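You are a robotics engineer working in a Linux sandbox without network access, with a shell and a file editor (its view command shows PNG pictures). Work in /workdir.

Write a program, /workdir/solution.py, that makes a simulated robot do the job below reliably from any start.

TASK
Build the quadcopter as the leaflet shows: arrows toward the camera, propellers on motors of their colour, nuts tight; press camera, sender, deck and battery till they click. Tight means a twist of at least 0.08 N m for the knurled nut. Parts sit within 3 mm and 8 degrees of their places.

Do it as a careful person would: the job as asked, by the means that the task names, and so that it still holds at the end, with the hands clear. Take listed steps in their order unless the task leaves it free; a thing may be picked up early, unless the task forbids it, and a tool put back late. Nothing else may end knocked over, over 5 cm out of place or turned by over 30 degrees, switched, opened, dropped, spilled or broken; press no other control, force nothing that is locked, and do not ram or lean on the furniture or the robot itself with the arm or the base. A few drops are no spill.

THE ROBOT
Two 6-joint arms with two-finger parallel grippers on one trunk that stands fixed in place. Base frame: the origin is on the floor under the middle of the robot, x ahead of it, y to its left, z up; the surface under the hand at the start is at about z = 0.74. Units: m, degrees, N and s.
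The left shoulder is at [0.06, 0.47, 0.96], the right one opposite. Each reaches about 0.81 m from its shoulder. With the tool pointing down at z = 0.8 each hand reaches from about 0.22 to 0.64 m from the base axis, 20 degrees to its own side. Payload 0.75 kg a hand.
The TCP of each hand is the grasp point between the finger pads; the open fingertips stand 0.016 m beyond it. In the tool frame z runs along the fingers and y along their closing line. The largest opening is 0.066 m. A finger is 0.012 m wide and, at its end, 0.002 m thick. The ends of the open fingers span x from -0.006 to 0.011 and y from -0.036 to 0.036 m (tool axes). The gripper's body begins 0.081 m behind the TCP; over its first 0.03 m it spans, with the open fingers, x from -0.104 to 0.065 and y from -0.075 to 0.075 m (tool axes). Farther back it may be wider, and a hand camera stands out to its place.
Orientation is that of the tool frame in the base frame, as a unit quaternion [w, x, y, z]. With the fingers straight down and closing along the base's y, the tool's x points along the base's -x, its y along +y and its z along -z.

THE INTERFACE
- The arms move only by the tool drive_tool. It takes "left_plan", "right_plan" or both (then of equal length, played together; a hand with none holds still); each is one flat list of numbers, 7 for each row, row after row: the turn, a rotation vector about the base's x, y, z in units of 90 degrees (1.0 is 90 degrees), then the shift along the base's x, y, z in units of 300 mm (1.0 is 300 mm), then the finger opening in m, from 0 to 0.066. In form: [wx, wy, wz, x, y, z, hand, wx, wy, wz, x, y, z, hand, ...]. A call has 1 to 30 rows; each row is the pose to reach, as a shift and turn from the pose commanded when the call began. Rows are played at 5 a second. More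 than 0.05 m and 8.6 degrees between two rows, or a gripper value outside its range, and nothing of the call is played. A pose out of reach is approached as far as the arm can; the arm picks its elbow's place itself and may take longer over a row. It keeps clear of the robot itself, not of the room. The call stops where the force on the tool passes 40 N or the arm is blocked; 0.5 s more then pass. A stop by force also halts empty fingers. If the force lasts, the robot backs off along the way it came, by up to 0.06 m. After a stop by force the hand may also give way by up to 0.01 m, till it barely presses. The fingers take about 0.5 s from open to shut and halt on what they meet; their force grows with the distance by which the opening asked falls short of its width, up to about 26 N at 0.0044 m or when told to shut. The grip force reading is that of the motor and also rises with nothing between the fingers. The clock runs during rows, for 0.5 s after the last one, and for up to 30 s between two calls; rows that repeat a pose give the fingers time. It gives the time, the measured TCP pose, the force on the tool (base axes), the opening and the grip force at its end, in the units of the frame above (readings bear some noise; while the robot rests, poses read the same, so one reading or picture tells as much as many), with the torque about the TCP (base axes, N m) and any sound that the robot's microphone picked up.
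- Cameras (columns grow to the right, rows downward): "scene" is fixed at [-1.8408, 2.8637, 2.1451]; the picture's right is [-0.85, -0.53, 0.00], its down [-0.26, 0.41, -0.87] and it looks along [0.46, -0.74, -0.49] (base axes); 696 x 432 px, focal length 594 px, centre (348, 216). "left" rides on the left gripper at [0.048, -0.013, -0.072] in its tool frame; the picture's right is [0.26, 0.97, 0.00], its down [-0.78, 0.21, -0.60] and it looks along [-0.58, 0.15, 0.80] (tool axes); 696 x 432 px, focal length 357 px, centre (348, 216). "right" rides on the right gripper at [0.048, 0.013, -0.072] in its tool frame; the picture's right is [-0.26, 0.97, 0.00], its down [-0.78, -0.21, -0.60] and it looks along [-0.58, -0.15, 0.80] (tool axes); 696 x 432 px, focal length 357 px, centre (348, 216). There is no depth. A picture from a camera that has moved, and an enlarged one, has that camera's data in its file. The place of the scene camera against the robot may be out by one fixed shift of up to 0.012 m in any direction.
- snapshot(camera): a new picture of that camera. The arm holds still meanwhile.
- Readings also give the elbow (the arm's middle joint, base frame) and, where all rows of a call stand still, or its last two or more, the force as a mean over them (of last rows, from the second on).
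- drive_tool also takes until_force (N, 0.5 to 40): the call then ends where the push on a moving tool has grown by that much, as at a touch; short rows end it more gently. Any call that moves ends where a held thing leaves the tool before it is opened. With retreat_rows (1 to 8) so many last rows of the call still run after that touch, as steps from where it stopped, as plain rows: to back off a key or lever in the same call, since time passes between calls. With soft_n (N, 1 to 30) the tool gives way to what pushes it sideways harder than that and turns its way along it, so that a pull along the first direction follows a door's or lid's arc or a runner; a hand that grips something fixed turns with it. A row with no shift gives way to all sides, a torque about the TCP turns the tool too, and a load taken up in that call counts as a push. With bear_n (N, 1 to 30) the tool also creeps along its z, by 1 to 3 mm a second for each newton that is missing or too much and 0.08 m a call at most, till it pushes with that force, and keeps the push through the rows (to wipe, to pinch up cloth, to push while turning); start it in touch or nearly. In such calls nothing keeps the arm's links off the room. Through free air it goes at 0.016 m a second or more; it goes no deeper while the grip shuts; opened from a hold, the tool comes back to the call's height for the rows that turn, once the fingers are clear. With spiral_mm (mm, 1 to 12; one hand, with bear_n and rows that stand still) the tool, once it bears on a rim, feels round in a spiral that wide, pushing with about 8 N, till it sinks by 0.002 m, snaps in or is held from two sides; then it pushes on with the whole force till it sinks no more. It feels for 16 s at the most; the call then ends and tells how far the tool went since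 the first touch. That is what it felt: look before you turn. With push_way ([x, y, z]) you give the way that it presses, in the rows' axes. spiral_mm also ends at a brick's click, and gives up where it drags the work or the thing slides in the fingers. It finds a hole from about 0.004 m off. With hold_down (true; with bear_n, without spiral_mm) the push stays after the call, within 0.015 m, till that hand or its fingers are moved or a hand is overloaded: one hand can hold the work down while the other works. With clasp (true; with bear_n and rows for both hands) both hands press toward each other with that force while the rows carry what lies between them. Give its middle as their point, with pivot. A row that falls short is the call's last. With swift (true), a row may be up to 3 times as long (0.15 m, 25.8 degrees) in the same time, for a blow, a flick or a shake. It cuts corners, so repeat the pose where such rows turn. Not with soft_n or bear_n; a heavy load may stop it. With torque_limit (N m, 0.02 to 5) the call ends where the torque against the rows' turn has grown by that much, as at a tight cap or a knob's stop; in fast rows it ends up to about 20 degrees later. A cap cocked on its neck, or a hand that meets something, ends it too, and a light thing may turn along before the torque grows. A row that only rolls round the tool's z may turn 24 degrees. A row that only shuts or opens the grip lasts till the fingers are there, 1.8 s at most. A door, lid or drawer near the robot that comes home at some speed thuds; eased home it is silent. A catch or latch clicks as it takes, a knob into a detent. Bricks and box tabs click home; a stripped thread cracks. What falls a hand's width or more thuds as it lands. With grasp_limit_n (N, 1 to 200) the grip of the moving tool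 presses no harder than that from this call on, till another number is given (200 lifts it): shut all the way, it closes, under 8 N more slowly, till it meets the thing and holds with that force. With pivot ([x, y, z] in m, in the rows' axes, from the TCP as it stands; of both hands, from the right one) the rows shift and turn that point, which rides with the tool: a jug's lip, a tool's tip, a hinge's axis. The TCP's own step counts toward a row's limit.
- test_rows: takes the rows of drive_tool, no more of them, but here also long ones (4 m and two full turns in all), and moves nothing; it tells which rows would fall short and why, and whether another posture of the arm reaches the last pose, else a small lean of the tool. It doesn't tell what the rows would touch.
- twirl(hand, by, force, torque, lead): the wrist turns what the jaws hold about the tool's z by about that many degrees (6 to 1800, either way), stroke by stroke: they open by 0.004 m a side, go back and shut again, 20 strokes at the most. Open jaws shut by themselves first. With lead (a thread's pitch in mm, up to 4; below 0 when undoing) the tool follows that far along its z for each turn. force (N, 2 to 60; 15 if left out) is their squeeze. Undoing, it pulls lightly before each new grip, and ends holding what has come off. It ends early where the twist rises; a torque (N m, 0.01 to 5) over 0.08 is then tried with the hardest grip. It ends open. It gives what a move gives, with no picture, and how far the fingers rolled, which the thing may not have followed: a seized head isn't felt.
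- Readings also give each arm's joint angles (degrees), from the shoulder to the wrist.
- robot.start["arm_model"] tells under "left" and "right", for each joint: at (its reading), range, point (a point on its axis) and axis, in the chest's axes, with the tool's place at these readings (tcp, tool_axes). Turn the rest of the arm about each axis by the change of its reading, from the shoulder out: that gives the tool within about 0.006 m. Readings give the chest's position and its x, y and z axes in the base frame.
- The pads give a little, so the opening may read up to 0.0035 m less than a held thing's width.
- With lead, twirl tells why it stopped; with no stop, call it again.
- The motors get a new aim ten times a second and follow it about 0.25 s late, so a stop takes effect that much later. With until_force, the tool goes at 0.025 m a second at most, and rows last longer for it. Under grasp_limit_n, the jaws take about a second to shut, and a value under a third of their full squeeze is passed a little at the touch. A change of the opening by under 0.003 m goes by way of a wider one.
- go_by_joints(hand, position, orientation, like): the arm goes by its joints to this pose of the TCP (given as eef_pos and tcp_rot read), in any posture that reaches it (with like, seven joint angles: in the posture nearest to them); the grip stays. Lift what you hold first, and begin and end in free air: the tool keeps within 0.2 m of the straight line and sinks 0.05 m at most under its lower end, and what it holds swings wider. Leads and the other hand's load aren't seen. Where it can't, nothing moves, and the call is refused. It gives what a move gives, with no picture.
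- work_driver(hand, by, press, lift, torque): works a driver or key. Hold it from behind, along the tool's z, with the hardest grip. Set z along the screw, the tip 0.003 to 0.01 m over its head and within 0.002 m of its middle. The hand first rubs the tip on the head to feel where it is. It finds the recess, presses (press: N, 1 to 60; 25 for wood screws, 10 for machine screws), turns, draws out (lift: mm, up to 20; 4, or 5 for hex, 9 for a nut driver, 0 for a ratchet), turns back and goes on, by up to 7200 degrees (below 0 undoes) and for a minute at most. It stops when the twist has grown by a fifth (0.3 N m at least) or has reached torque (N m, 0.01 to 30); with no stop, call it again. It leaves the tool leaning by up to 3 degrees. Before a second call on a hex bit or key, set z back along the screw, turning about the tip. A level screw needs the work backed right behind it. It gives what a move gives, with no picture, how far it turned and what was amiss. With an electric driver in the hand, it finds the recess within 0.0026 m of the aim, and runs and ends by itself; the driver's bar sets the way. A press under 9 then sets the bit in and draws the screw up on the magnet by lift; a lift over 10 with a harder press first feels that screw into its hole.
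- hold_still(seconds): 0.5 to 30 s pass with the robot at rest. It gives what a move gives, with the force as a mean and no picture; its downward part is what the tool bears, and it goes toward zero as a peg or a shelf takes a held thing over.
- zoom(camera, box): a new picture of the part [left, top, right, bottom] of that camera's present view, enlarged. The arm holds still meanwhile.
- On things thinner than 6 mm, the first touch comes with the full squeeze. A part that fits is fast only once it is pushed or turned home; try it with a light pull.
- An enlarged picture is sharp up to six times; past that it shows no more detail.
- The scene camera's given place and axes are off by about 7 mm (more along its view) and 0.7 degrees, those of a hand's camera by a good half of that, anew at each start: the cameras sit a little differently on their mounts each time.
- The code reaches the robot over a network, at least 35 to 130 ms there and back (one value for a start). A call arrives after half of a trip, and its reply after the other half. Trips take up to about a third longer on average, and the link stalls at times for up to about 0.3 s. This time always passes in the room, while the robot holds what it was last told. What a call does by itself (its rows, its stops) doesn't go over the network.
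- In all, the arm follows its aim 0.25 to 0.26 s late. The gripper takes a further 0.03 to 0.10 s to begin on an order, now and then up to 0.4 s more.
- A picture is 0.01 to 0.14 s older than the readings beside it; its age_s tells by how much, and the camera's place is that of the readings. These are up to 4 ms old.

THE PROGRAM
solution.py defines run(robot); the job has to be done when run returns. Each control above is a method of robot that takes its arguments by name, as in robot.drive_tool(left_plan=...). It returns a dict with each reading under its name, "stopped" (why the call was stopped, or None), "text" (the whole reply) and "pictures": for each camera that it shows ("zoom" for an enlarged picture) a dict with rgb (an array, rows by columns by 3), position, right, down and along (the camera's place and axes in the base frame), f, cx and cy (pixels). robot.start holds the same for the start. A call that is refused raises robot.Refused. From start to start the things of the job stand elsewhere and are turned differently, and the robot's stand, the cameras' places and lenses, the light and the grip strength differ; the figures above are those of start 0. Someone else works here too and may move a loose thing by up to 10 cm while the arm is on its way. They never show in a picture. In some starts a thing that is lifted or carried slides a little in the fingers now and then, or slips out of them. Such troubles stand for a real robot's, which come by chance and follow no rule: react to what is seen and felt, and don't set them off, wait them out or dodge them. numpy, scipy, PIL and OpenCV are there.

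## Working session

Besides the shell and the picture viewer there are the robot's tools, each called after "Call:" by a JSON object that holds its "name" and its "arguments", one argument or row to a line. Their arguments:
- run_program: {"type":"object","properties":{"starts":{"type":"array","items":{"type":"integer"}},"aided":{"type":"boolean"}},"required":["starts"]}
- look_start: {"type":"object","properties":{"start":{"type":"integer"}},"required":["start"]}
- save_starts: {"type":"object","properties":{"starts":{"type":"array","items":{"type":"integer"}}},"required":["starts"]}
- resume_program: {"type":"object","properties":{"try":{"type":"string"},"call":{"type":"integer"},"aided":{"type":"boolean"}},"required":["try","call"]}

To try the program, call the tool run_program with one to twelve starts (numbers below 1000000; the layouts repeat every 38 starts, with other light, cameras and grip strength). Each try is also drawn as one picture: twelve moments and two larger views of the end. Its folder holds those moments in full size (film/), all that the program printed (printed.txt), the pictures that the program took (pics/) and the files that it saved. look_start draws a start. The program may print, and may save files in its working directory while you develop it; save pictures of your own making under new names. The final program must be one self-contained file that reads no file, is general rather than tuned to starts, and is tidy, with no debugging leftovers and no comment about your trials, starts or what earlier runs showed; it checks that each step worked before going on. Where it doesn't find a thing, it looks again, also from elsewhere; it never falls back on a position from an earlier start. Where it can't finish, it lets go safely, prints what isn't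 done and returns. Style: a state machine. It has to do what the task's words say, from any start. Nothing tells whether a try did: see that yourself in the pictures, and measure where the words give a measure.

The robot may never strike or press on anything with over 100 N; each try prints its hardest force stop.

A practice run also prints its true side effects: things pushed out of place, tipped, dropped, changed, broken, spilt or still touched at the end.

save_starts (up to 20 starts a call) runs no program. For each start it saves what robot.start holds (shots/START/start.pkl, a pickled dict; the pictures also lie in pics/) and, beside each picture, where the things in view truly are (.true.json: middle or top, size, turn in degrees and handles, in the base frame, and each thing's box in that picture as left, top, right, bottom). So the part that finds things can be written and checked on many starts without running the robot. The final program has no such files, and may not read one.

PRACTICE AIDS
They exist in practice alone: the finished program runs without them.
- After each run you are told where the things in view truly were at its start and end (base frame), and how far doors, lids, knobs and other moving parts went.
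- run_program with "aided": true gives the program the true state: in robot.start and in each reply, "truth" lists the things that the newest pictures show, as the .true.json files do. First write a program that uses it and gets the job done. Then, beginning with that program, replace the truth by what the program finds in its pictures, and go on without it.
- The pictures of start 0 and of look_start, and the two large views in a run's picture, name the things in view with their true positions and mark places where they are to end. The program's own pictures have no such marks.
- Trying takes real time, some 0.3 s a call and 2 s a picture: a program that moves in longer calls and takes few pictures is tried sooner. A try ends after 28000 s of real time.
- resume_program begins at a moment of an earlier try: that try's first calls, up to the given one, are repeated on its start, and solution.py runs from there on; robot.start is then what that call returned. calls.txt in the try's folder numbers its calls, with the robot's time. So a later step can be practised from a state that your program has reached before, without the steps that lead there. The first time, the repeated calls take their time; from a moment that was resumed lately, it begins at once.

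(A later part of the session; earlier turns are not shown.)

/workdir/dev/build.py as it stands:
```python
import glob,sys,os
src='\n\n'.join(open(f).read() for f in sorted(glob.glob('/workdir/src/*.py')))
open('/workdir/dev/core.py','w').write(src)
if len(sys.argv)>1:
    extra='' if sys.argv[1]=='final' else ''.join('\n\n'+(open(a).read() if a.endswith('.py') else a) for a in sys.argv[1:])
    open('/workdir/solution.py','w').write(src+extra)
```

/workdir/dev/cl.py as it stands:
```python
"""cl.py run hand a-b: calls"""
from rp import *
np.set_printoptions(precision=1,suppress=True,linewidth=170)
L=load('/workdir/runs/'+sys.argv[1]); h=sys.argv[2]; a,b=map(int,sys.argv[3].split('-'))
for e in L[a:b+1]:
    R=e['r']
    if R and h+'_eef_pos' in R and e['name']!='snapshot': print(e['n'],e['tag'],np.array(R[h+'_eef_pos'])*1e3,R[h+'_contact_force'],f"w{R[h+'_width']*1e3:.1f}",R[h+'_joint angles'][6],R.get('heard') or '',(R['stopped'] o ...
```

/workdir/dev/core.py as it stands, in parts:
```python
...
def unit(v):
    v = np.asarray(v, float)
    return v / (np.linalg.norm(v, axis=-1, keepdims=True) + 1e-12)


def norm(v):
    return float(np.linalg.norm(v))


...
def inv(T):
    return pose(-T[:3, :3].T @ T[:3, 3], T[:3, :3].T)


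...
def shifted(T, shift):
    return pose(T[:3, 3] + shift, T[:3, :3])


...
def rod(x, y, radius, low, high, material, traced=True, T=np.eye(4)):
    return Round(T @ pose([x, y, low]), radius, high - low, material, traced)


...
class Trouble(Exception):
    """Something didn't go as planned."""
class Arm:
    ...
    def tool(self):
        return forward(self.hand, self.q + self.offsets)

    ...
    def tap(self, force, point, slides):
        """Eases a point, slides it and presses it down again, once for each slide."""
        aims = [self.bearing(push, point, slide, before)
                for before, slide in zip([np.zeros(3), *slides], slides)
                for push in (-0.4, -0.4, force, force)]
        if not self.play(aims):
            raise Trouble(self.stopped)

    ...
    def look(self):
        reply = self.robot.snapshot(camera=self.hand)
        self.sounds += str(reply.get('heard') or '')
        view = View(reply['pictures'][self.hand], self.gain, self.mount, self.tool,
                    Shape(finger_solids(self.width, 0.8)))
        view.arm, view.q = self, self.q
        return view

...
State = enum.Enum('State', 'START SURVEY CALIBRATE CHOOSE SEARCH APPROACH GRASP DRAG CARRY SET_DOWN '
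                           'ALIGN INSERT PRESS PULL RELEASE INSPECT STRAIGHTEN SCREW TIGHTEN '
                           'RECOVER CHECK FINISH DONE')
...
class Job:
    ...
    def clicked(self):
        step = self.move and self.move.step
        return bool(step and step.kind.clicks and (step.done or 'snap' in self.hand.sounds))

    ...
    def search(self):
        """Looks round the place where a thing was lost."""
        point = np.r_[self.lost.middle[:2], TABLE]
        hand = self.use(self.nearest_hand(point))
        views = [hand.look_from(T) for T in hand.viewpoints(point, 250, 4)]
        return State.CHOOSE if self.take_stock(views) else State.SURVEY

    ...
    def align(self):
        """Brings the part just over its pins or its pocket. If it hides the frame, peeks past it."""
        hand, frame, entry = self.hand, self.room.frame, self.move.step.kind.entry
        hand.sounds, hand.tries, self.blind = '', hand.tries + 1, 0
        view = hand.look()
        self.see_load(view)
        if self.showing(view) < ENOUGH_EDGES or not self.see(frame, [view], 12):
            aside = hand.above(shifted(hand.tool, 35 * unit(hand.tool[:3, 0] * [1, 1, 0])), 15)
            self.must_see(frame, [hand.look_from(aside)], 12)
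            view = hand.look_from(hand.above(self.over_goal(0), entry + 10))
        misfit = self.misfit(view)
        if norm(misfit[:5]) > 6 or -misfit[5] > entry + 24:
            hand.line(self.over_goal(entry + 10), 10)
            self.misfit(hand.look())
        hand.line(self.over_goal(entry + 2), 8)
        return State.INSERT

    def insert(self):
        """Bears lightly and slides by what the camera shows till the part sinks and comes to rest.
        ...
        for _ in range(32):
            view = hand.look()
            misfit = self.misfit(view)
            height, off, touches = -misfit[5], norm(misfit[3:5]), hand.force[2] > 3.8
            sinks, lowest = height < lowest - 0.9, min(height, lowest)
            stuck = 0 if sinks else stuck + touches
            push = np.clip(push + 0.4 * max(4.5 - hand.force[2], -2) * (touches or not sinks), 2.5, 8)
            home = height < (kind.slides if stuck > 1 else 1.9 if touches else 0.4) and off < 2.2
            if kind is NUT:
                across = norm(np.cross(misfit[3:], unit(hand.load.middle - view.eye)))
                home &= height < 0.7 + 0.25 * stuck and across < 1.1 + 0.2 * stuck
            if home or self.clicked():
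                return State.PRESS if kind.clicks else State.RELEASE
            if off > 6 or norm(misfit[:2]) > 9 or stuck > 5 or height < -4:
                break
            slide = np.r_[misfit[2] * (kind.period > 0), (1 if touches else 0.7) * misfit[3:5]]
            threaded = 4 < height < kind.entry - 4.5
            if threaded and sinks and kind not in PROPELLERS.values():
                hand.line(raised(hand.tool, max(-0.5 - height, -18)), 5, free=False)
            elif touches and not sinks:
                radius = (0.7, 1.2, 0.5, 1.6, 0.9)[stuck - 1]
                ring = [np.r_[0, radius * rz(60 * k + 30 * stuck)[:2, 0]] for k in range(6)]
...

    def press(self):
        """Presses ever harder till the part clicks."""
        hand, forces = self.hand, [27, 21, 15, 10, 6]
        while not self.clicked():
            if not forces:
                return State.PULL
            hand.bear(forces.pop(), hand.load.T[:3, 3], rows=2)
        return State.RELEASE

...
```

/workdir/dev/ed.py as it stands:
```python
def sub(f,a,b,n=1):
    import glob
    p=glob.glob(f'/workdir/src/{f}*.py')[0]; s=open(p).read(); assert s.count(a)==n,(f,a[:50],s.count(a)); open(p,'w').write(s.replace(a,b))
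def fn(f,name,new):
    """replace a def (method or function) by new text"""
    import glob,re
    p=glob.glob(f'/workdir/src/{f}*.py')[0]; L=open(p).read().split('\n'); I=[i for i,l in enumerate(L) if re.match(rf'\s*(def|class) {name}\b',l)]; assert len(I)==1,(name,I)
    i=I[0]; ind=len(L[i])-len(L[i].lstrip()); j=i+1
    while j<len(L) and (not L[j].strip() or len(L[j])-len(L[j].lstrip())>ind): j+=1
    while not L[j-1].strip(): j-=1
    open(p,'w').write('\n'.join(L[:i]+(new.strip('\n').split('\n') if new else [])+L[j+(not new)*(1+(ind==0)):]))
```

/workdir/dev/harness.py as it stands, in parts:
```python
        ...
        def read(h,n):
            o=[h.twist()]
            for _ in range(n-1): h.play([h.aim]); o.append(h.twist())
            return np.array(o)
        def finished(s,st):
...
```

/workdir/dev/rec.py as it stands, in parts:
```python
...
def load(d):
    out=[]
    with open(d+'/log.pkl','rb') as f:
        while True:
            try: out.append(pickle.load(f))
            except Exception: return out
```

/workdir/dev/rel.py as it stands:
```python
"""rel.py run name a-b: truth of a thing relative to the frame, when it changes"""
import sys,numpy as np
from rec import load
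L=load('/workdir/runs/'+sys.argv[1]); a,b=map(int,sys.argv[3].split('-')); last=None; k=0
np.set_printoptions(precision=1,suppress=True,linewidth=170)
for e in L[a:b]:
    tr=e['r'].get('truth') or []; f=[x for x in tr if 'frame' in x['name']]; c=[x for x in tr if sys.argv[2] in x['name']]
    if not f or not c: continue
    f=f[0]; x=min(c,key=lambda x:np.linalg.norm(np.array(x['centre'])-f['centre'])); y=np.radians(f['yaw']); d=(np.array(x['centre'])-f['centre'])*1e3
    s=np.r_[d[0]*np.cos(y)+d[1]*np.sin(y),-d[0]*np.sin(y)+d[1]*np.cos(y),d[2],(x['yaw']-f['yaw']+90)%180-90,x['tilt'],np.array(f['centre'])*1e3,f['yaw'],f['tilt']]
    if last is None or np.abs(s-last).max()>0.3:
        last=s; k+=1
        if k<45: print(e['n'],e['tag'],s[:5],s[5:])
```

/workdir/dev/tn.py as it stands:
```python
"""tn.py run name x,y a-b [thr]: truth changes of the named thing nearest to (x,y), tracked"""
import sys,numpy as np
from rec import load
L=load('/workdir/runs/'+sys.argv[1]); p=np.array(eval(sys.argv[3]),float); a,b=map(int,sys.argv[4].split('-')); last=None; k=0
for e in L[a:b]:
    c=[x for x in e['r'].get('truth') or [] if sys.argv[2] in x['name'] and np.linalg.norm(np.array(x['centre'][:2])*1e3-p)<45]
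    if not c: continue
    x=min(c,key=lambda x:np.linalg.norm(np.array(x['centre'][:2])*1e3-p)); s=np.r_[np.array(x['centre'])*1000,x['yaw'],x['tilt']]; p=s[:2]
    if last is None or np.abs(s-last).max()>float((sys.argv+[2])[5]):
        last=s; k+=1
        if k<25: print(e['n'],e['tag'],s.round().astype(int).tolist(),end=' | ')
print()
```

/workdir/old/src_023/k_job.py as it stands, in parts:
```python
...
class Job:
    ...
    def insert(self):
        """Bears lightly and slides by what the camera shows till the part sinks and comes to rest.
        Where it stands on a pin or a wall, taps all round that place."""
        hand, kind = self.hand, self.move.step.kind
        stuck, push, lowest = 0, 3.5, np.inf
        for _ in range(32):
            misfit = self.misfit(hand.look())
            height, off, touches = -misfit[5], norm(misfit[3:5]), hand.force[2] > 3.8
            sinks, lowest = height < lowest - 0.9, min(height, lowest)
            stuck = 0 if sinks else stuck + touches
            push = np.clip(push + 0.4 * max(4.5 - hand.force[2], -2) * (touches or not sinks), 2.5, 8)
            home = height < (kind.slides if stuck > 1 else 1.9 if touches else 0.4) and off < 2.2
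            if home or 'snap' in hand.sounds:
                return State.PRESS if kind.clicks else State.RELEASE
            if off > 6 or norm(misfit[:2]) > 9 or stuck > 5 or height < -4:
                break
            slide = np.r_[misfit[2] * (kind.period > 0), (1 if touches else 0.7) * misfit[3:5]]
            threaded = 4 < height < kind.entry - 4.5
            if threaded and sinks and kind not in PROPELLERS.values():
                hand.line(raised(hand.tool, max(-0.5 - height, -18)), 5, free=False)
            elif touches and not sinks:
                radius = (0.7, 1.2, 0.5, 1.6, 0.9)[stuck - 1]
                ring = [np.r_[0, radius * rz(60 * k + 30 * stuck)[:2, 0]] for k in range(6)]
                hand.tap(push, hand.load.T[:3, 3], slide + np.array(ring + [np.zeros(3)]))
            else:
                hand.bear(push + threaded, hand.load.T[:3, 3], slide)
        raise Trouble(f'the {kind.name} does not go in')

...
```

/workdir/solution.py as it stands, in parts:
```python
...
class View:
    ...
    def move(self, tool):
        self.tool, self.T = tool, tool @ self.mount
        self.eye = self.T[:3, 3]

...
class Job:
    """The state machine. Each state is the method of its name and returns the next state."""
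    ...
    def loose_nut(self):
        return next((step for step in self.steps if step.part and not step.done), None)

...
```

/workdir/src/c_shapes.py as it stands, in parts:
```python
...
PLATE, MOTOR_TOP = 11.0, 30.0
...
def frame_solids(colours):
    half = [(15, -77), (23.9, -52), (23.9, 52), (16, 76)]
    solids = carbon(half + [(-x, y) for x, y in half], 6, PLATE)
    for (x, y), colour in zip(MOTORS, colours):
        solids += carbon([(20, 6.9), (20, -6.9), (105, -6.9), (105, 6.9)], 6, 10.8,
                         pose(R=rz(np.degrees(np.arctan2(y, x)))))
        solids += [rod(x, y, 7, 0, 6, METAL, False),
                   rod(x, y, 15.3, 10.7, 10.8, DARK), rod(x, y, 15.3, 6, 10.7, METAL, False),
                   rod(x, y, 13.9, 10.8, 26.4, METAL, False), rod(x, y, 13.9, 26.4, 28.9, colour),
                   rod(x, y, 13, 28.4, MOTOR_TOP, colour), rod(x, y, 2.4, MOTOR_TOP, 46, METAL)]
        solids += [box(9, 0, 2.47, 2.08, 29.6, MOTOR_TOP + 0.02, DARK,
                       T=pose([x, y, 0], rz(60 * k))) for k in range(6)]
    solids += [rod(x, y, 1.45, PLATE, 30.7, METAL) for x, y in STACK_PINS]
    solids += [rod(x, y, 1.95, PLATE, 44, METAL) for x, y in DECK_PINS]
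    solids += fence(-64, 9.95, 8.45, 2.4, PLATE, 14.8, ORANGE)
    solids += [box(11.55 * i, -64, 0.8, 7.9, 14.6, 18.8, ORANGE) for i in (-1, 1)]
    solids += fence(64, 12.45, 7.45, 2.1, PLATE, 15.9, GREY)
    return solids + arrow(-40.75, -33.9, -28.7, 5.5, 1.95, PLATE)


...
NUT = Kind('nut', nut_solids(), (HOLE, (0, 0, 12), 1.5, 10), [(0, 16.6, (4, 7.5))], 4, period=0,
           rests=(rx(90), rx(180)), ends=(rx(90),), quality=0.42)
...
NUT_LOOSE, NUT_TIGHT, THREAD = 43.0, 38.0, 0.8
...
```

View /tmp/m.png

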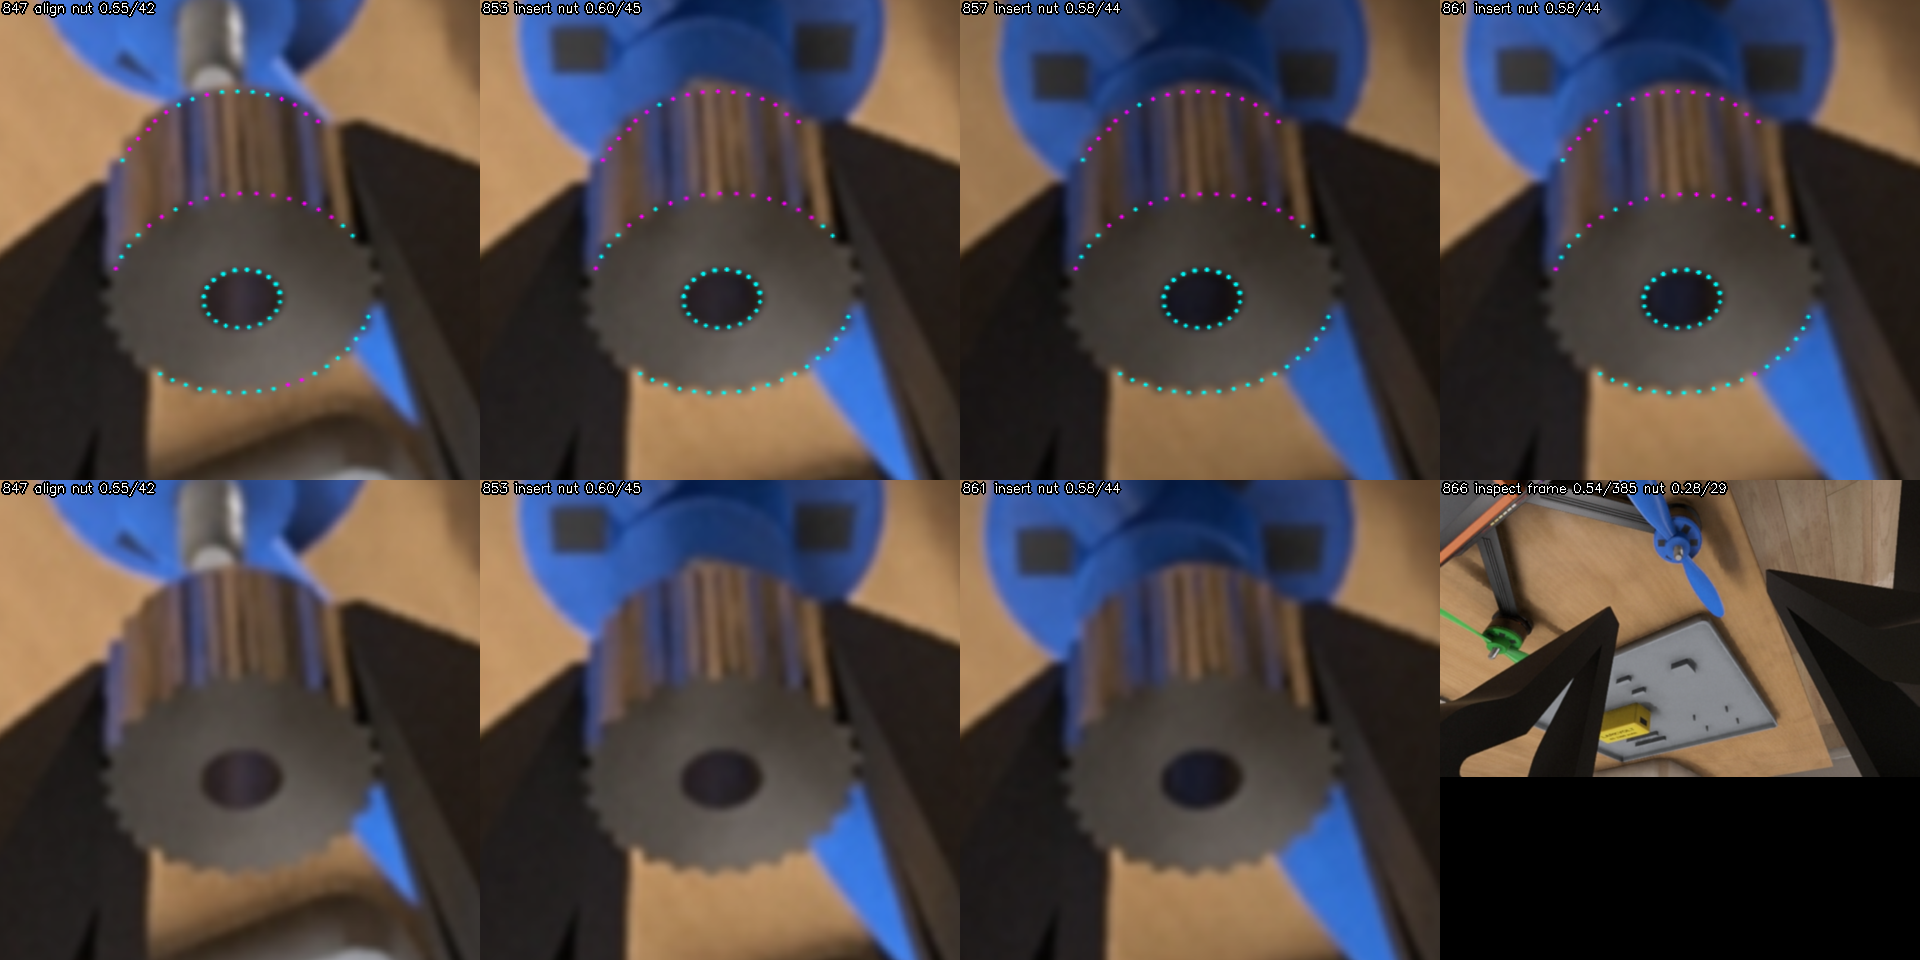

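```bash
cd /workdir/dev; python tn.py 028_start167 nut 290,78 846-868 0.5; cat harness.py; cat t_ins.py; grep -n "def nut_solids" -A6 ../src/c_shapes.py; python t_ins.py nut 028 | cut -c1-130 | head -50
```

```text
846 carry [286, 75, 809, 54, 2] | 847 align [287, 74, 808, 54, 2] | 848 align [287, 74, 798, 53, 2] | 850 insert [287, 74, 797, 53, 1] | 852 insert [287, 74, 795, 53, 2] | 853 insert [287, 74, 795, 53, 1] | 854 insert [287, 73, 793, 53, 2] | 856 insert [287, 74, 793, 53, 2] | 858 insert [286, 75, 793, 53, 1] | 
# MODES={start:('flip',[names])|('drop',n)|('bias',mm)}
import os
def PATCH(job,robot):
    start=int(os.getcwd().split('start')[-1]); mode,arg=MODES.get(start,(None,None)); rng=np.random.default_rng(start); room,P=job.room,job.planner; K={k.name:k for k in KIT}
    def states(st):
        while st not in(State.CHOOSE,State.FINISH):
            try: st=getattr(job,st.name.lower())()
            except (Trouble,robot.Refused) as t: print(f'{st.name}: {t}'); st=State.RECOVER if st is not State.RECOVER else State.CHOOSE
            if st is State.SURVEY and room.trays: break
    def do(m): job.move=m; job.views=[]; job.take_over(); states(State.CARRY if job.hand.load else State.APPROACH)
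    def find(part,fallback=None):
        if fallback is not None: part.T=fallback
        job.lose(part); before=list(room.parts); n=robot._n
        pickle.dump(dict(n=n,kind=part.kind.name,T=part.T,ground=room.ground[::4,::4],bare=room.bare[::4,::4],F=room.frame.T,trays=[t.T for t in room.trays],parts=[(t.kind.name,t.T,t.seat) for t in room.parts]),open(f'lost{n:04d}.pkl','wb'))
        states(State.SEARCH); job.lost=None
        new=[p for p in room.parts if p not in before and p.kind is part.kind]
        print('FOUND',part.kind.name,[(p.middle.round().tolist(),p.T[2,:3].round(1).tolist()) for p in new],'expected',None if fallback is None else fallback[2,:3].round(1).tolist())
        if fallback is not None and (not new or part.kind.rest(new[0].T) is not part.kind.rest(fallback) or norm(new[0].middle-part.middle)>40):
            room.parts[:]=before+[part]; return part
        return new[0] if new else None
    def flip():
        states(State.START)
        seq={'nut':[rx(90),rx(180)],'camera':[rx(-90),[ry(90),ry(180)][start%2]],'battery':[rx(90),[ry(90),ry(180)][start%2]],'deck':[rx(101)],'power board':[rx(101)],'flight board':[rx(101)],'standoff':[rx(90)],'sender':[ry(90)]}
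        for name in arg:
            kind=K[name]; part=min(room.loose(kind),key=lambda p:p.T[0,3]); ends=kind.ends
            for target in seq[name]:
                for _ in range(4):
                    kind.ends=[target]+([target@rz(a) for a in(90,180,270)] if 'board' in name else []); h=room.heights([part]); goals=P.spots(part,h,kind.ends)
                    m=P.transfer(part,goals,h,grasps=kind.turnovers(kind.rest(part.T))); kind.ends=ends
                    if not m: print('NO TUMBLE',name); break
                    job.lost=None; do(m); arrived=norm(part.T-m.goal)<12
                    if not arrived and job.lost: part=find(part) or part
                    if arrived and m.index<len(goals):
                        T=part.T
                        if -0.5<m.goal[2,2]<-0.1:
                            T=m.goal; c=apply(T,kind.shape.corners); foot=c[c[:,2].argmin()]; T=pose(foot,swing(T[:3,2],-UP))@pose(-foot)@T; T=raised(T,foot[2]-apply(T,kind.shape.corners)[:,2].min())
                        part=find(part,T); break
            print('RIGHTING',name)
            for _ in range(6):
                if kind.rest(part.T)[2,2]>0.9: break
                h=room.heights([part]); m=P.righting(part) or P.transfer(part,P.spots(part,h,[np.eye(3)]),h)
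                if not m: print('NO RIGHTING',name); break
                job.lost=None; do(m)
                if job.lost: part=find(part)
                if not part: break
            print('END',name,part and part.T[2,:3].round(1).tolist())
        job.finish()
    def drop():
        states(State.START); kinds=[NUT,NUT,NUT,CAMERA,FLIGHT_BOARD,POWER_BOARD,DECK,BATTERY,SPACER,PROPELLERS[BLUE],PROPELLERS[GREEN],SENDER,STANDOFF,STANDOFF]; used=[]
        def carry():
            hand=job.hand; print(f'#{robot._n} carry 0s'); robot.tag='carry'; play=Arm.play
            def play2(s,aims,openings=None,**kw):
                k=int(rng.integers(1,len(aims))); return play(s,aims[:k+3],[0]*k+[OPEN]*3,**kw)
            goal=hand.above(job.over_goal(0),24); Arm.play=play2
            try: hand.travel(goal)
            except Trouble: pass
            Arm.play=play; hand.load=None; hand.stopped=''; return State.CHOOSE
        job.carry=carry
        for i in rng.permutation(len(kinds))[:arg]:
            kind=kinds[i]; steps=[s for s in job.steps if s.kind is kind]; parts=[p for p in room.loose(kind) if p not in used]
            if not parts: continue
            part=parts[0]; m=P.transfer(part,np.array([room.frame.T@s.seat for s in steps]),room.heights([part])) or P.clearing(part)
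            if m: do(m); used.append(find(part))
        job.finish()
    if mode=='nuts':
        cal,fin,chk=Job.calibrate,Job.finished,Job.check; late=[]; tested=[]
        def calibrate(s):
            r=cal(s)
            for st in s.steps: st.done=st.kind is not NUT and 'prop' not in st.kind.name
            for st,a in zip([st for st in s.steps if 'prop' in st.kind.name],arg): st.seat=st.seat@pose(R=rz(a))
            return r
        def read(h,n):
            o=[h.twist()]
            for _ in range(n-1): h.play([h.aim]); o.append(h.twist())
            return np.array(o)
        def finished(s,st):
            fin(s,st); h=s.hand
            if 'prop' in st.kind.name and abs(yaw_of(st.seat))>1:
                if abs(yaw_of(st.seat))<20: s.swung+=[st.part]*MOST_SWINGS; late.append(1)
                st.seat=pose(st.seat[:3,3])
            if st.kind is NUT and len(tested)<3:
                tested.append(1); tw=Arm.twist; Arm.twist=lambda s:-s.torque@s.tool[:3,2]
                a=read(h,5); b=[]
                for _ in range(4): h.read(robot.hold_still(seconds=2)); b.append(h.twist())
                print('   NOTE hold',*(100*a).round().astype(int),'|',*(100*np.array(b)).round().astype(int))
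                h.grip(30); s.must_see(s.room.frame,[h.look()],4); h.settle(s.on_nut(st.part,2)@pose(R=rz(50))); h.grip(0); o=[]; q0=h.q[5]
                for k in range(12): h.roll(h.aim[5]-(1.2 if k<8 else 4),0); t=read(h,4).mean(); o.append(f'{h.q[5]-q0:.0f}:{100*t:.0f}')
                print('   NOTE undo',*o); Arm.twist=tw
        def check(s):
            if late: s.swung=[]; late.clear()
            return chk(s)
        Job.calibrate,Job.finished,Job.check=calibrate,finished,check
    elif mode=='bias':
        mf=Job.misfit; bias={}
        def misfit(s,*a):
            m=mf(s,*a); return m+bias.setdefault(s.move.step,np.r_[0,0,0,arg*rz(rng.uniform(0,360))[:,0]])
        Job.misfit=misfit
    elif mode: job.run=dict(flip=flip,drop=drop)[mode]
"""t_ins.py kind run...: per insert: height/cross(signed)/side at touches"""
from rp import *
for d in sorted(sum([glob.glob(f'/workdir/runs/{x}*') for x in sys.argv[2:]],[])):
    V={};M=[];last={}
    with open(d+'/fits.pkl','rb') as f:
        while True:
            try: e=pickle.load(f)
            except Exception: break
            if 'view' in e: V[e['view']]=e
            elif 'misfit' in e and sys.argv[1] in e['kind']: M.append(e)
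    lines=[];n0=-9;tag=None
    for k,e in enumerate(M):
        if e['tag']=='align' and tag!='align': lines.append(f"{d[-7:]} {e['n']}:")
        tag=e['tag']
        if tag!='insert': continue
        v=V[e['n']]; eye=(v['tool']@v['mount'])[:3,3]; p=(e['tool']@e['hold'])[:3,3]; s=unit(p+6*UP-eye); m=e['misfit']
        side=unit(np.cross(s,UP)); up=np.cross(side,s)
        end=k+1==len(M) or M[k+1]['tag']!='insert'
        if -m[5]<KINDS[e['kind']].entry+0.5 or end: lines[-1]+=f" {-m[5]:.1f}"+(f"({m[3:]@up:.1f},{m[3:]@side:.1f},t{norm(m[:2]):.0f})" if end else '')
    print('\n'.join(l[:150] for l in lines))
151:def nut_solids():
152-    return [rod(0, 0, 8.32, 2, 11.99, METAL), rod(0, 0, 7.5, 0.01, 2, METAL), rod(0, 0, 7, 0, 12, STEEL, False),
153-            hole(0, 0, 2.43, 12), hole(0, 0, 2.43, 0)]
154-
155-
156-TRAY = np.array([130.0, 150.0])
157-RIM = Shape(fence(0, *TRAY - 3.2, 3.2, 0, 14, GREY) + [box(0, 0, *TRAY - 3, 0, 4, GREY, False)])
tart152 701: 3.3 2.6 -0.5(0.0,0.0,t1)
tart152 797: 4.4 -0.7(0.4,-0.2,t1)
tart152 896: 3.5 1.5 -0.2(0.1,-0.0,t0)
tart152 986: 4.2 0.1(0.0,0.1,t1)
tart153 703: 3.6 2.3 -0.9(0.1,0.1,t0)
tart153 788: 3.2 2.7 1.6 0.2(-0.1,-0.3,t1)
tart153 887: 4.2 2.6 2.2 -1.2(0.2,0.1,t0)
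tart153 981: 3.1 3.0 -0.8(0.1,-0.1,t0)
tart160 618: 3.2 2.5 -0.7(0.3,-0.1,t1)
tart160 705: 2.8 2.6 -0.1(-0.1,-0.3,t2)
tart160 784: 3.0 0.3(-0.1,-0.1,t1)
tart160 868: 3.8 2.5 1.7 -0.6(0.0,-0.1,t0)
tart161 597: 4.1 2.5 2.1 1.9 0.7 -1.4(0.5,0.0,t1)
tart161 708: 3.2 2.9 -0.8(0.2,-0.2,t1)
tart161 794: 2.8 2.8 2.5 2.3 -1.1(-0.0,0.1,t0)
tart161 886: 4.2 3.0 1.1 -0.3(0.1,-0.0,t1)
tart163 642: 3.3 2.4 0.5 -0.8(0.3,0.1,t1)
tart163 746: 2.1 -0.3(-0.1,0.2,t0)
tart163 838: -0.3(0.1,-0.0,t1)
tart163 957: 4.0 2.4 -0.3(0.3,0.1,t1)
tart164 591: 3.5 3.2 1.7 0.4 -0.7(0.2,-0.1,t0)
tart164 679: 3.3 2.5 1.7 1.2 -0.1(-0.4,0.2,t2)
tart164 767: 4.4 2.5 1.3 1.0 -1.9(0.2,0.1,t1)
tart164 876: 2.9 0.8 -0.9(0.2,-0.2,t1)
tart165 583: 2.3 1.2 -0.9(0.2,0.0,t1)
tart165 673: 3.6 2.2 1.1 0.1(0.1,-0.0,t1)
tart165 780: 4.0 1.8 -0.0(0.2,-0.0,t1)
tart165 900: 2.2 0.7 -0.4(0.2,0.0,t0)
tart167 654: 3.3 3.0 1.5 -0.6(-0.1,-0.1,t0)
tart167 750: 3.8 2.5 2.5 -0.1(-0.1,-0.1,t1)
tart167 847: 3.3 1.0 1.0 0.9 0.9(-0.5,1.3,t0)
tart167 1060: 4.3 3.2 2.1 1.4 -1.0(0.1,0.1,t0)
tart168 692: 3.8 2.7 2.5 1.2 -0.3(-0.2,-0.2,t1)
tart168 809: 1.8 1.7 0.5 -1.3(0.2,-0.1,t1)
tart168 906: 2.7 2.7 0.8 -0.5(-0.2,-0.3,t0)
tart168 1000: 4.5 3.7 3.3 -0.1(0.0,-0.0,t0)
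tart175 617: 3.8 0.6 -0.6(0.3,-0.3,t1)
tart175 707: 3.2 1.1 0.2(0.1,0.0,t0)
tart175 799: 2.9 1.5 -0.7(0.2,0.0,t0)
tart175 895: 3.5 3.0 -0.5(-0.2,0.1,t1)
tart177 585: 2.7 1.1 -0.6(0.3,-0.1,t0)
tart177 677: 1.3 -0.2(0.3,-0.1,t1)
tart177 762: 4.0 2.4 1.3 -0.5(-0.0,-0.3,t1)
tart177 879: 2.8 1.0 -0.6(0.1,0.0,t0)
tart189 625: 3.3 0.6 -0.4(0.0,-0.3,t1)
tart189 718: 3.2 2.8 2.0 -0.3(-0.0,-0.1,t1)
tart189 806: 3.7 3.0 3.0 3.1 -0.0(0.1,0.0,t1)
tart189 916: 3.2 3.2 3.1 1.7 -0.7(-0.1,-0.0,t0)
```

```bash
cd /workdir/dev; python t_ins.py nut 025 026 027 028 > /tmp/ins.txt; python - <<'EOF'
import re,numpy as np
rows=[]
for l in open('/tmp/ins.txt'):
    m=re.search(r'(\S+)\((\S+),(\S+),t',l)
    if m: rows.append((np.hypot(float(m[2]),float(m[3])),float(m[1]),l.strip()))
print(len(rows))
for r in sorted(rows)[::-1][:12]: print(f'{r[0]:.2f}',r[2][:120])
print()
for r in sorted(rows,key=lambda r:r[1])[:6]+sorted(rows,key=lambda r:-r[1])[:6]: print(f'{r[0]:.2f}',r[2][:120])
h=np.array([r[1] for r in rows]); print(h.mean(),h.std())
EOF
```

```text
168
1.39 tart167 847: 3.3 1.0 1.0 0.9 0.9(-0.5,1.3,t0)
0.81 tart136 752: 2.5 2.3 1.0 -0.2(-0.8,-0.1,t1)
0.63 tart120 790: 2.8 2.7 0.9 -0.2(0.6,0.2,t2)
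0.61 tart120 706: 3.6 1.9 0.2(-0.6,0.1,t0)
0.61 start42 941: 3.9 2.1 2.1 1.0 0.8 0.6 0.2(-0.6,-0.1,t0)
0.61 start57 863: 4.0 2.9 2.6 2.1 0.1(-0.6,-0.1,t2)
0.54 start79 695: 3.3 0.6 -0.6(0.5,-0.2,t2)
0.51 start42 779: 3.8 2.9 2.1 0.1(-0.5,0.1,t1)
0.51 start55 737: 4.2 3.1 3.0 1.6 1.4 1.4 0.9 -0.2(0.1,-0.5,t2)
0.50 start56 832: 3.7 2.6 1.7 0.8 -0.5(0.3,-0.4,t1)
0.50 tart161 597: 4.1 2.5 2.1 1.9 0.7 -1.4(0.5,0.0,t1)
0.45 start42 695: 3.0 2.1 1.8(-0.4,-0.2,t1)

0.22 start68 916: 4.5 2.0 1.8 -1.9(0.2,0.1,t1)
0.22 tart164 767: 4.4 2.5 1.3 1.0 -1.9(0.2,0.1,t1)
0.14 start79 768: 2.4 2.3 -1.7(0.1,-0.1,t0)
0.14 tart120 869: 2.0 1.9 -1.7(0.1,0.1,t0)
0.22 tart128 876: 3.0 3.0 2.8 -1.7(0.2,0.1,t1)
0.41 start71 704: 4.3 2.2 1.6 -1.6(0.1,-0.4,t0)
0.45 start42 695: 3.0 2.1 1.8(-0.4,-0.2,t1)
1.39 tart167 847: 3.3 1.0 1.0 0.9 0.9(-0.5,1.3,t0)
0.10 tart105 814: 4.3 4.2 0.7 0.6(-0.1,0.0,t0)
0.32 start55 959: 2.0 0.6(0.3,-0.1,t1)
0.36 start74 844: 4.5 3.7 2.1 0.5(0.3,0.2,t2)
0.10 tart124 1222: 4.3 2.7 0.4 0.5(0.0,-0.1,t0)
-0.49107142857142855 0.535171351858767
```

```bash
cd /workdir/dev; cat > /tmp/e4.py <<'EOF'
import sys; sys.path.insert(0,'/workdir/dev')
from ed import *
sub('k_job',"'ALIGN INSERT PRESS PULL RELEASE INSPECT STRAIGHTEN SCREW TIGHTEN '","'ALIGN INSERT NUDGE PRESS PULL RELEASE INSPECT STRAIGHTEN SCREW TIGHTEN '")
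sub('k_job','''            view = hand.look()
            misfit = self.misfit(view)
            height, off''','''            misfit = self.misfit(hand.look())
            height, off''')
sub('k_job','''            if kind is NUT:
                across = norm(np.cross(misfit[3:], unit(hand.load.middle - view.eye)))
                home &= height < 0.7 + 0.25 * stuck and across < 1.1 + 0.2 * stuck
            if home or self.clicked():
                return State.PRESS if kind.clicks else State.RELEASE
''','''            if kind is NUT:
                if home and height < 0.7 + 0.25 * stuck:
                    return State.NUDGE
            elif home or self.clicked():
                return State.PRESS if kind.clicks else State.RELEASE
''')
sub('k_job','''    def press(self):''','''    def nudge(self):
        """Pushes a nut to both sides. If it gives, it only stands on the top of its shaft,
        and that tells how far from the camera it truly is."""
        hand, misfits = self.hand, []
        for aside in (3, -3):
            hand.tap(3, hand.load.T[:3, 3], [np.r_[0, aside * hand.tool[:2, 1]]])
            view = hand.look()
            misfits.append(self.misfit(view))
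        if norm((misfits[0] - misfits[1])[3:5]) < 1.2:
            return State.RELEASE
        sight, too_low = hand.load.middle - view.eye, SHAFT_TOP - NUT_LOOSE + misfits[0][5]
        hand.hold = inv(hand.tool) @ shifted(hand.load.T, sight / sight[2] * too_low)
        raise Trouble('the nut is not on its shaft')

    def press(self):''')
sub('c_shapes','rod(x, y, 2.4, MOTOR_TOP, 46, METAL)','rod(x, y, 2.4, MOTOR_TOP, SHAFT_TOP, METAL)')
EOF
python /tmp/e4.py; grep -n "MOTOR_TOP =\|MOTOR_TOP," ../src/c_shapes.py | head -3
```

```text
46:PLATE, MOTOR_TOP = 11.0, 30.0
75:                   rod(x, y, 13, 28.4, MOTOR_TOP, colour), rod(x, y, 2.4, MOTOR_TOP, SHAFT_TOP, METAL)]
```

```bash
cd /workdir/dev; sed -i 's/^PLATE, MOTOR_TOP = 11.0, 30.0/PLATE, MOTOR_TOP, SHAFT_TOP = 11.0, 30.0, 46.0/' ../src/c_shapes.py; python - <<'EOF'
s=open('harness.py').read()
s=s.replace("""    elif mode=='bias':""","""    elif mode=='depth':
        cal,gr=Job.calibrate,Job.grasp; errs=list(arg)
        def calibrate(s):
            r=cal(s)
            for st in s.steps: st.done=st.kind is not NUT
            return r
        def grasp(s):
            r=gr(s); h=s.hand
            if s.move.step and errs:
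                d=h.load.middle-(h.tool@h.mount)[:3,3]; e=errs.pop(0); print('   NOTE error',e); h.hold=inv(h.tool)@shifted(h.load.T,-d/d[2]*e)
            return r
        def screw(s): s.finished(s.loose_nut()); return State.CHOOSE
        Job.calibrate,Job.grasp,Job.screw,Job.check=calibrate,grasp,screw,lambda s:State.FINISH
    elif mode=='bias':""")
open('harness.py','w').write(s)
EOF
python build.py dbg.py harness.py "MODES={167:('depth',[2,0,2.6,-1.2]),177:('depth',[1.6,2.2,0,3]),189:('depth',[2.4,-1.8,1.8,0])}"; tail -c 300 ../solution.py
```

```text
 misfit(s,*a):
            m=mf(s,*a); return m+bias.setdefault(s.move.step,np.r_[0,0,0,arg*rz(rng.uniform(0,360))[:,0]])
        Job.misfit=misfit
    elif mode: job.run=dict(flip=flip,drop=drop)[mode]


MODES={167:('depth',[2,0,2.6,-1.2]),177:('depth',[1.6,2.2,0,3]),189:('depth',[2.4,-1.8,1.8,0])}
```

Call:
{"name": "run_program", "arguments": {
  "starts": [167,177,189],
  "aided": true
}}

```text
start 167: the program ran to its end; ended at 300 s after 251 calls; force stops 0; side effects: none; picture: runs/029_start167/film.png
truly, at the start (base frame, m): quadcopter frame middle [0.441, -0.031, 0.763], turned -102.0 degrees; red power board middle [0.36, 0.215, 0.754], turned 0.0 degrees; orange stack spacer middle [0.43, 0.215, 0.753], turned -90.0 degrees; blue flight board middle [0.5, 0.215, 0.754], turned -90.0 degrees; purple standoff middle [0.63, 0.247, 0.754], turned -151.0 degrees; purple standoff middle [0.5, 0.141, 0.754], turned -159.0 degrees; purple standoff middle [0.416, 0.308, 0.758], turned 150.0 degrees; purple standoff middle [0.313, 0.398, 0.758], turned -138.0 degrees; blue propeller middle [0.347, -0.347, 0.756], turned -83.0 degrees; green propeller middle [0.479, -0.345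, 0.756], turned -94.0 degrees; blue propeller middle [0.545, -0.344, 0.756], turned -85.0 degrees; green propeller middle [0.413, -0.346, 0.756], turned -96.0 degrees; white flight camera middle [0.337, 0.117, 0.75], turned 165.0 degrees; silver video sender middle [0.433, 0.117, 0.762], turned -41.0 degrees; top deck middle [0.51, 0.36, 0.757], turned -90.0 degrees; yellow flight battery middle [0.486, 0.269, 0.759], turned 89.0 degrees
truly, at the end (base frame, m): quadcopter frame middle [0.396, -0.084, 0.763], turned 91.0 degrees; red power board middle [0.36, 0.215, 0.754], turned 0.0 degrees; orange stack spacer middle [0.43, 0.215, 0.753], turned -90.0 degrees; blue propeller middle [0.347, -0.347, 0.756], turned -83.0 degrees; green propeller middle [0.479, -0.345, 0.756], turned -94.0 degrees; blue propeller middle [0.545, -0.344, 0.756], turned -85.0 degrees; green propeller middle [0.413, -0.346, 0.756], turned -96.0 degrees; white flight camera middle [0.337, 0.117, 0.75], turned 165.0 degrees; silver video sender middle [0.433, 0.117, 0.762], turned -41.0 degrees; top deck middle [0.51, 0.36, 0.757], turned -90.0 degrees; yellow flight battery middle [0.486, 0.269, 0.759], turned 89.0 degrees; knurled nut middle [0.48, -0.165, 0.789], turned -159.0 degrees; knurled nut middle [0.476, -0.001, 0.789], turned -127.0 degrees; knurled nut middle [0.316, -0.168, 0.789], turned -158.0 degrees; grey propeller tray middle [0.445, -0.321, 0.749], turned -89.0 degrees; grey electronics tray middle [0.455, 0.285, 0.747], turned -90.0 degrees
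left 0 484s cpu 60

start 177: the program ran to its end; ended at 695 s after 506 calls; force stops 0; side effects: none; picture: runs/029_start177/film.png
truly, at the start (base frame, m): quadcopter frame middle [0.47, -0.062, 0.763], turned 178.0 degrees; red power board middle [0.36, 0.165, 0.754], turned 0.0 degrees; orange stack spacer middle [0.43, 0.165, 0.753], turned -90.0 degrees; blue flight board middle [0.5, 0.165, 0.754], turned -90.0 degrees; purple standoff middle [0.347, 0.335, 0.758], turned 25.0 degrees; purple standoff middle [0.507, 0.069, 0.754], turned -118.0 degrees; purple standoff middle [0.293, 0.137, 0.754], turned -179.0 degrees; blue propeller middle [0.356, -0.38, 0.756], turned -84.0 degrees; green propeller middle [0.488, -0.38, 0.756], turned -95.0 degrees; blue propeller middle [0.554, -0.38, 0.756], turned -86.0 degrees; green propeller middle [0.422, -0.38, 0.756], turned -97.0 degrees; white flight camera middle [0.421, 0.31, 0.754], turned 180.0 degrees; silver video sender middle [0.461, 0.069, 0.762], turned -45.0 degrees; top deck middle [0.51, 0.31, 0.757], turned -90.0 degrees; yellow flight battery middle [0.52, 0.235, 0.759], turned -90.0 degrees; knurled nut middle [0.634, -0.304, 0.746], turned 31.0 degrees
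truly, at the end (base frame, m): quadcopter frame middle [0.406, -0.097, 0.763], turned -20.0 degrees; red power board middle [0.36, 0.165, 0.754], turned 0.0 degrees; blue flight board middle [0.5, 0.165, 0.754], turned -90.0 degrees; purple standoff middle [0.275, 0.035, 0.754], turned -112.0 degrees; purple standoff middle [0.507, 0.069, 0.754], turned -118.0 degrees; blue propeller middle [0.425, -0.537, 0.756], turned -55.0 degrees; green propeller middle [0.541, -0.473, 0.756], turned -66.0 degrees; blue propeller middle [0.599, -0.441, 0.756], turned -57.0 degrees; green propeller middle [0.483, -0.505, 0.756], turned -68.0 degrees; silver video sender middle [0.461, 0.069, 0.762], turned -45.0 degrees; top deck middle [0.51, 0.31, 0.757], turned -90.0 degrees; yellow flight battery middle [0.52, 0.235, 0.759], turned -90.0 degrees; knurled nut middle [0.301, -0.145, 0.789], turned -75.0 degrees; knurled nut middle [0.358, 0.009, 0.789], turned -159.0 degrees; knurled nut middle [0.409, -0.265, 0.748], turned -120.0 degrees; grey propeller tray middle [0.5, -0.467, 0.749], turned -61.0 degrees
left 1 1056s cpu 129

start 189: the program ran to its end; ended at 310 s after 259 calls; force stops 0; side effects: none; picture: runs/029_start189/film.png
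truly, at the start (base frame, m): quadcopter frame middle [0.443, -0.066, 0.763], turned -45.0 degrees; red power board middle [0.36, 0.165, 0.754], turned 0.0 degrees; orange stack spacer middle [0.43, 0.165, 0.753], turned -90.0 degrees; blue flight board middle [0.5, 0.165, 0.754], turned -90.0 degrees; purple standoff middle [0.423, 0.286, 0.758], turned -5.0 degrees; purple standoff middle [0.57, 0.099, 0.754], turned -39.0 degrees; purple standoff middle [0.461, 0.262, 0.758], turned 139.0 degrees; blue propeller middle [0.351, -0.393, 0.756], turned -85.0 degrees; green propeller middle [0.483, -0.395, 0.756], turned -96.0 degrees; blue propeller middle [0.549, -0.395, 0.756], turned -87.0 degrees; green propeller middle [0.417, -0.394, 0.756], turned -98.0 degrees; silver video sender middle [0.462, 0.431, 0.762], turned 64.0 degrees; top deck middle [0.51, 0.31, 0.757], turned -90.0 degrees; yellow flight battery middle [0.52, 0.235, 0.759], turned -90.0 degrees; knurled nut middle [0.612, -0.204, 0.746], turned -95.0 degrees; knurled nut middle [0.421, -0.486, 0.75], turned 66.0 degrees
truly, at the end (base frame, m): quadcopter frame middle [0.359, -0.136, 0.763], turned -90.0 degrees; red power board middle [0.36, 0.165, 0.754], turned 0.0 degrees; orange stack spacer middle [0.43, 0.165, 0.753], turned -90.0 degrees; blue flight board middle [0.5, 0.165, 0.754], turned -90.0 degrees; purple standoff middle [0.57, 0.099, 0.754], turned -39.0 degrees; blue propeller middle [0.351, -0.393, 0.756], turned -85.0 degrees; green propeller middle [0.483, -0.395, 0.756], turned -96.0 degrees; blue propeller middle [0.549, -0.395, 0.756], turned -87.0 degrees; green propeller middle [0.417, -0.394, 0.756], turned -98.0 degrees; silver video sender middle [0.462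, 0.431, 0.762], turned 64.0 degrees; top deck middle [0.51, 0.31, 0.757], turned -90.0 degrees; yellow flight battery middle [0.52, 0.235, 0.759], turned -90.0 degrees; knurled nut middle [0.276, -0.217, 0.789], turned -68.0 degrees; knurled nut middle [0.44, -0.218, 0.789], turned -174.0 degrees; knurled nut middle [0.277, -0.053, 0.789], turned -127.0 degrees; knurled nut middle [0.441, -0.054, 0.789], turned -175.0 degrees
left 0 486s cpu 67
```

```bash
cd /workdir/dev; for s in 167 177 189; do echo == $s; awk '/NOTE error/{print} /^#.* insert/{printf "ins:"; m=1} /^#.* nudge/{printf "\n  nudge:"; m=2} /^#.* (release|recover)/{if(m)print ""; m=0} /MISFIT/{gsub(/[][]/," "); if(m==1)printf " %s",-$8; if(m==2) printf " (%s %s h%s)",$6,$7,-$8} /^[A-Z_]+:/{printf " %s", substr($0,1,60)}' ../runs/029_start$s/out.txt | head -30; done; python sm.py 029_start177 -v | cut -c1-200 | head -30
```

```text
== 167
   NOTE error 2
ins: 6.2 4.1 2.4 1.3 1.3 1.2 1.3 1.2 -0.3
  nudge: (-0.7 -1.6 h-0.7) (-1.1 -1.2 h-1.6)
   NOTE error 0
ins: 6.1 5.1 3.5 1.7 -0.3
  nudge: (0.1 0.1 h-0.4) (0. 0.2 h-0.4)
   NOTE error 2.6
ins: 6.5 3.6 1.4 0.1
  nudge: (2.6 0.1 h0.6) (1. 0.2 h0.4) NUDGE: the nut is not on its shaft
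ins: 6.2 4.6 3.2 2.3 2.1 1 -0.6
  nudge: (-0.5 -0.5 h-1.9) (-0.7 -0.4 h-2)
   NOTE error -1.2
ins: 5.7 2.3 1.8 1.3 1.2
  nudge: (0.2 -1.3 h1) (-0.7 -1.6 h-2.2)
== 177
 GRASP: the nut is not where it was   NOTE error 1.6
ins: 5.7 4.8 3.6 2.2 2.1 0.9 -0.1
  nudge: (-0.8 -0.5 h-1.8) (-1. -0.5 h-1.8)
   NOTE error 2.2
ins: 6.6 2.5 1.5 1.4 1.4 1.4
  nudge: (0.2 -0.3 h1.3) (-0.1 -0.2 h1.3)
 INSPECT: the nut is not where it was   NOTE error 0
ins: 6.1 5.2 4.3 4 3.3 2.1 0.9 -0.5
  nudge: (-0.2 -0. h-0.5) (-0.4 -0. h-0.8)
   NOTE error 3
ins: 3.2 1.2 -0.2
  nudge: (-1.5 -2.5 h0) (0.3 -0.9 h-0.1) NUDGE: the nut is not on its shaft
ins: 7.5 6 3.4 0.2
  nudge: (-2.2 -2.7 h2.9) (-0.1 0.1 h-1.2) NUDGE: the nut is not on its shaft
 CARRY: something is in the way of the hand CARRY: something is in the way of the hand INSPECT: the nut is not where it was APPROACH: the nut is not where it was GRASP: the fingers shut to 11.5 mm on the nut APPROACH: the nut is not where it was APPROACH: the nut is not where it was INSPECT: the nut is not where it was APPROACH: the nut is not where it was APPROACH: the nut is not where it was APPROACH: the nut is not where it was APPROACH: the nut is not where it was APPROACH: the nut is not where it was APPROACH: the nut is not where it was== 189
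   NOTE error 2.4
ins: 6.9 6 5 3.7 2.5 1.4 0.8
  nudge: (0.5 0.1 h0.9) (-0.8 1.3 h0.9) NUDGE: the nut is not on its shaft
ins: 5.2 3.3 2.6 -0.1
  nudge: (-0.1 -0.1 h-1.2) (-0.3 -0.1 h-1.2)
 APPROACH: the nut is not where it was   NOTE error -1.8
ins: 7.8 5.9 3.2 0.6 0.5
  nudge: (0.8 0.2 h0.5) (0.7 0.3 h0.4)
   NOTE error 1.8
ins: 6.8 4.6 2.1 1.8 -0.2
  nudge: (-1.5 -0.5 h-0.7) (-1.3 0.1 h-2)
   NOTE error 0
ins: 5.2 3.8 2.6 1.9 1.1 -0.6
  nudge: (-0.1 -0.2 h-0.4) (-0.3 -0.2 h-0.5)
== 029_start177 506 calls 1053s moves 26
 #0 begin    
 #75 frame r spot t0/0 g13/13    
 #98 nut r seat t0/0 g13/13    GRASP: nut is not #100 | search#104
 #112 nut r seat t0/0 g13/13 n10 [ 0.9 1.4 1. -1. -0.5 1.8]  
 #148 nut r seat t5/5 g13/13 n9 [-1.2 1.7 0.2 -0.1 -0.2 -1.3]  INSPECT: nut is not #179 | search#182
 #190 nut r seat t5/5 g13/13 n11 [ 0.5 0.3 -0.6 -0.4 -0. 0.8]  
 #226 nut r seat t10/10 g13/13 n6 [ 0.4 0.4 0.1 0.3 -0.9 0.1]  NUDGE: nut is not on its shaft#245
 #250 nut r seat t11/11 g0/13 n7 [-0.3 -0.3 -0. -0.1 0.1 1.2]  NUDGE: nut is not on its shaft#260
 #265 nut r spot t11/10 g0/13    CARRY: something is in way of hand#265
 #267 nut r spot t9/10 g0/13    CARRY: something is in way of hand#267
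 #269 nut r spot t9/10 g0/13    INSPECT: nut is not #275 | search#278
 #286 frame r spot t0/0 g13/13    
 #308 nut r seat t0/0 g13/13    APPROACH: nut is not #308 | search#311 | survey#319
 #365 nut r seat t0/0 g13/13    
 #367 nut r spot t35/55 g13/13    GRASP: fingers shut to 11.5 mm on nut#369
 #384 nut r spot t3/0 g8/13    APPROACH: nut is not #384 | search#387
 #395 nut r seat t20/15 g13/13    APPROACH: nut is not #395 | search#398
 #406 nut r spot t0/0 g13/13    INSPECT: nut is not #427 | search#430
 #438 nut r spot t50/40 g13/13    APPROACH: nut is not #438 | search#441
 #460 nut r spot t45/45 g13/13    
 #506 finish    Not done: nut#506
```

```bash
cd /workdir/dev; python cl.py 029_start177 right 258-276 | cut -c1-110; python rel.py 029_start177 nut 256-278 | head -20; python sm.py 026 027 028 | grep -c "INSERT: "; python rel.py 028_start152 "green prop" 543-549 | head
```

```text
258 insert [ 507.9 -114.6  803.1] [2.9, 1.6, 2.1] w15.8 58.7  
260 nudge [ 510.6 -111.   805.6] [2.0, 0.9, 9.9] w15.8 58.5  
262 nudge [ 507.8 -114.9  801.5] [-7.5, -5.2, 0.8] w15.8 59.0  
264 recover [ 506.5 -115.3  812. ] [0.9, 0.9, -5.5] w15.8 59.2  
265 carry [ 416.8 -256.7  794.2] [-0.7, 0.6, 15.7] w15.5 -3.2  
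266 recover [ 416.6 -257.   809.1] [-1.1, 0.2, -4.8] w14.4 -3.0  
267 carry [ 418.1 -258.5  793.1] [0.0, -0.1, 18.9] w14.2 -3.4  
268 recover [ 417.1 -258.2  806.4] [-1.6, 0.1, -4.3] w14.0 -2.8  
269 carry [ 417.6 -259.3  792.4] [0.0, 0.5, 20.9] w13.5 -3.6  
271 set_down [ 417.4 -259.2  792.8] [-4.0, -1.3, 5.9] w13.5 -3.5  
272 release [ 417.4 -259.1  792.8] [-4.5, -1.8, 3.6] w13.5 -3.4  
273 release [ 416.9 -259.5  791.6] [-4.2, -2.2, 0.6] w24.5 -3.4  
274 release [ 417.4 -259.8  827.7] [1.1, 0.4, -3.1] w24.5 -3.3  
275 inspect [ 417.7 -259.7  829.4] [0.4, 0.2, -3.7] w66.1 -3.2  
256 insert [-82. -82.  30. -57.   1.] [393. -85. 763. 120.   0.]
258 insert [-82. -82.  27. -57.   1.] [393. -85. 763. 120.   0.]
260 nudge [-81.  -84.3  30.  -58.    3. ] [393. -85. 763. 121.   0.]
262 nudge [-81.6 -83.4  26.  -57.    0. ] [392. -86. 763. 120.   0.]
264 recover [-81.5 -81.1  30.  -57.    2. ] [393. -86. 769. 120.   2.]
265 carry [-81.6 -81.7  27.  -55.    2. ] [ 298. -291.  767.  149.    2.]
266 recover [-77.3 -80.1  40.  -55.    8. ] [ 301. -290.  768.  148.    8.]
267 carry [-80.7 -82.2  27.  -55.    2. ] [ 299. -292.  767.  148.    2.]
268 recover [-77.8 -80.3  38.  -54.    7. ] [ 301. -290.  768.  147.    7.]
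269 carry [-81.5 -82.8  27.  -55.    2. ] [ 298. -293.  767.  148.    2.]
6
543 insert [ 85. -84.  28.   1.   2.] [378. -15. 763. -90.   0.]
545 recover [ 85. -85.  42.   0.   2.] [378. -15. 763. -90.   0.]
546 carry [ 86. -85.  46.   1.   3.] [378. -15. 763. -90.   0.]
547 align [ 85. -85.  46.   1.   3.] [378. -15. 763. -90.   0.]
548 align [ 85. -84.  35.   0.   2.] [378. -15. 763. -90.   0.]
```

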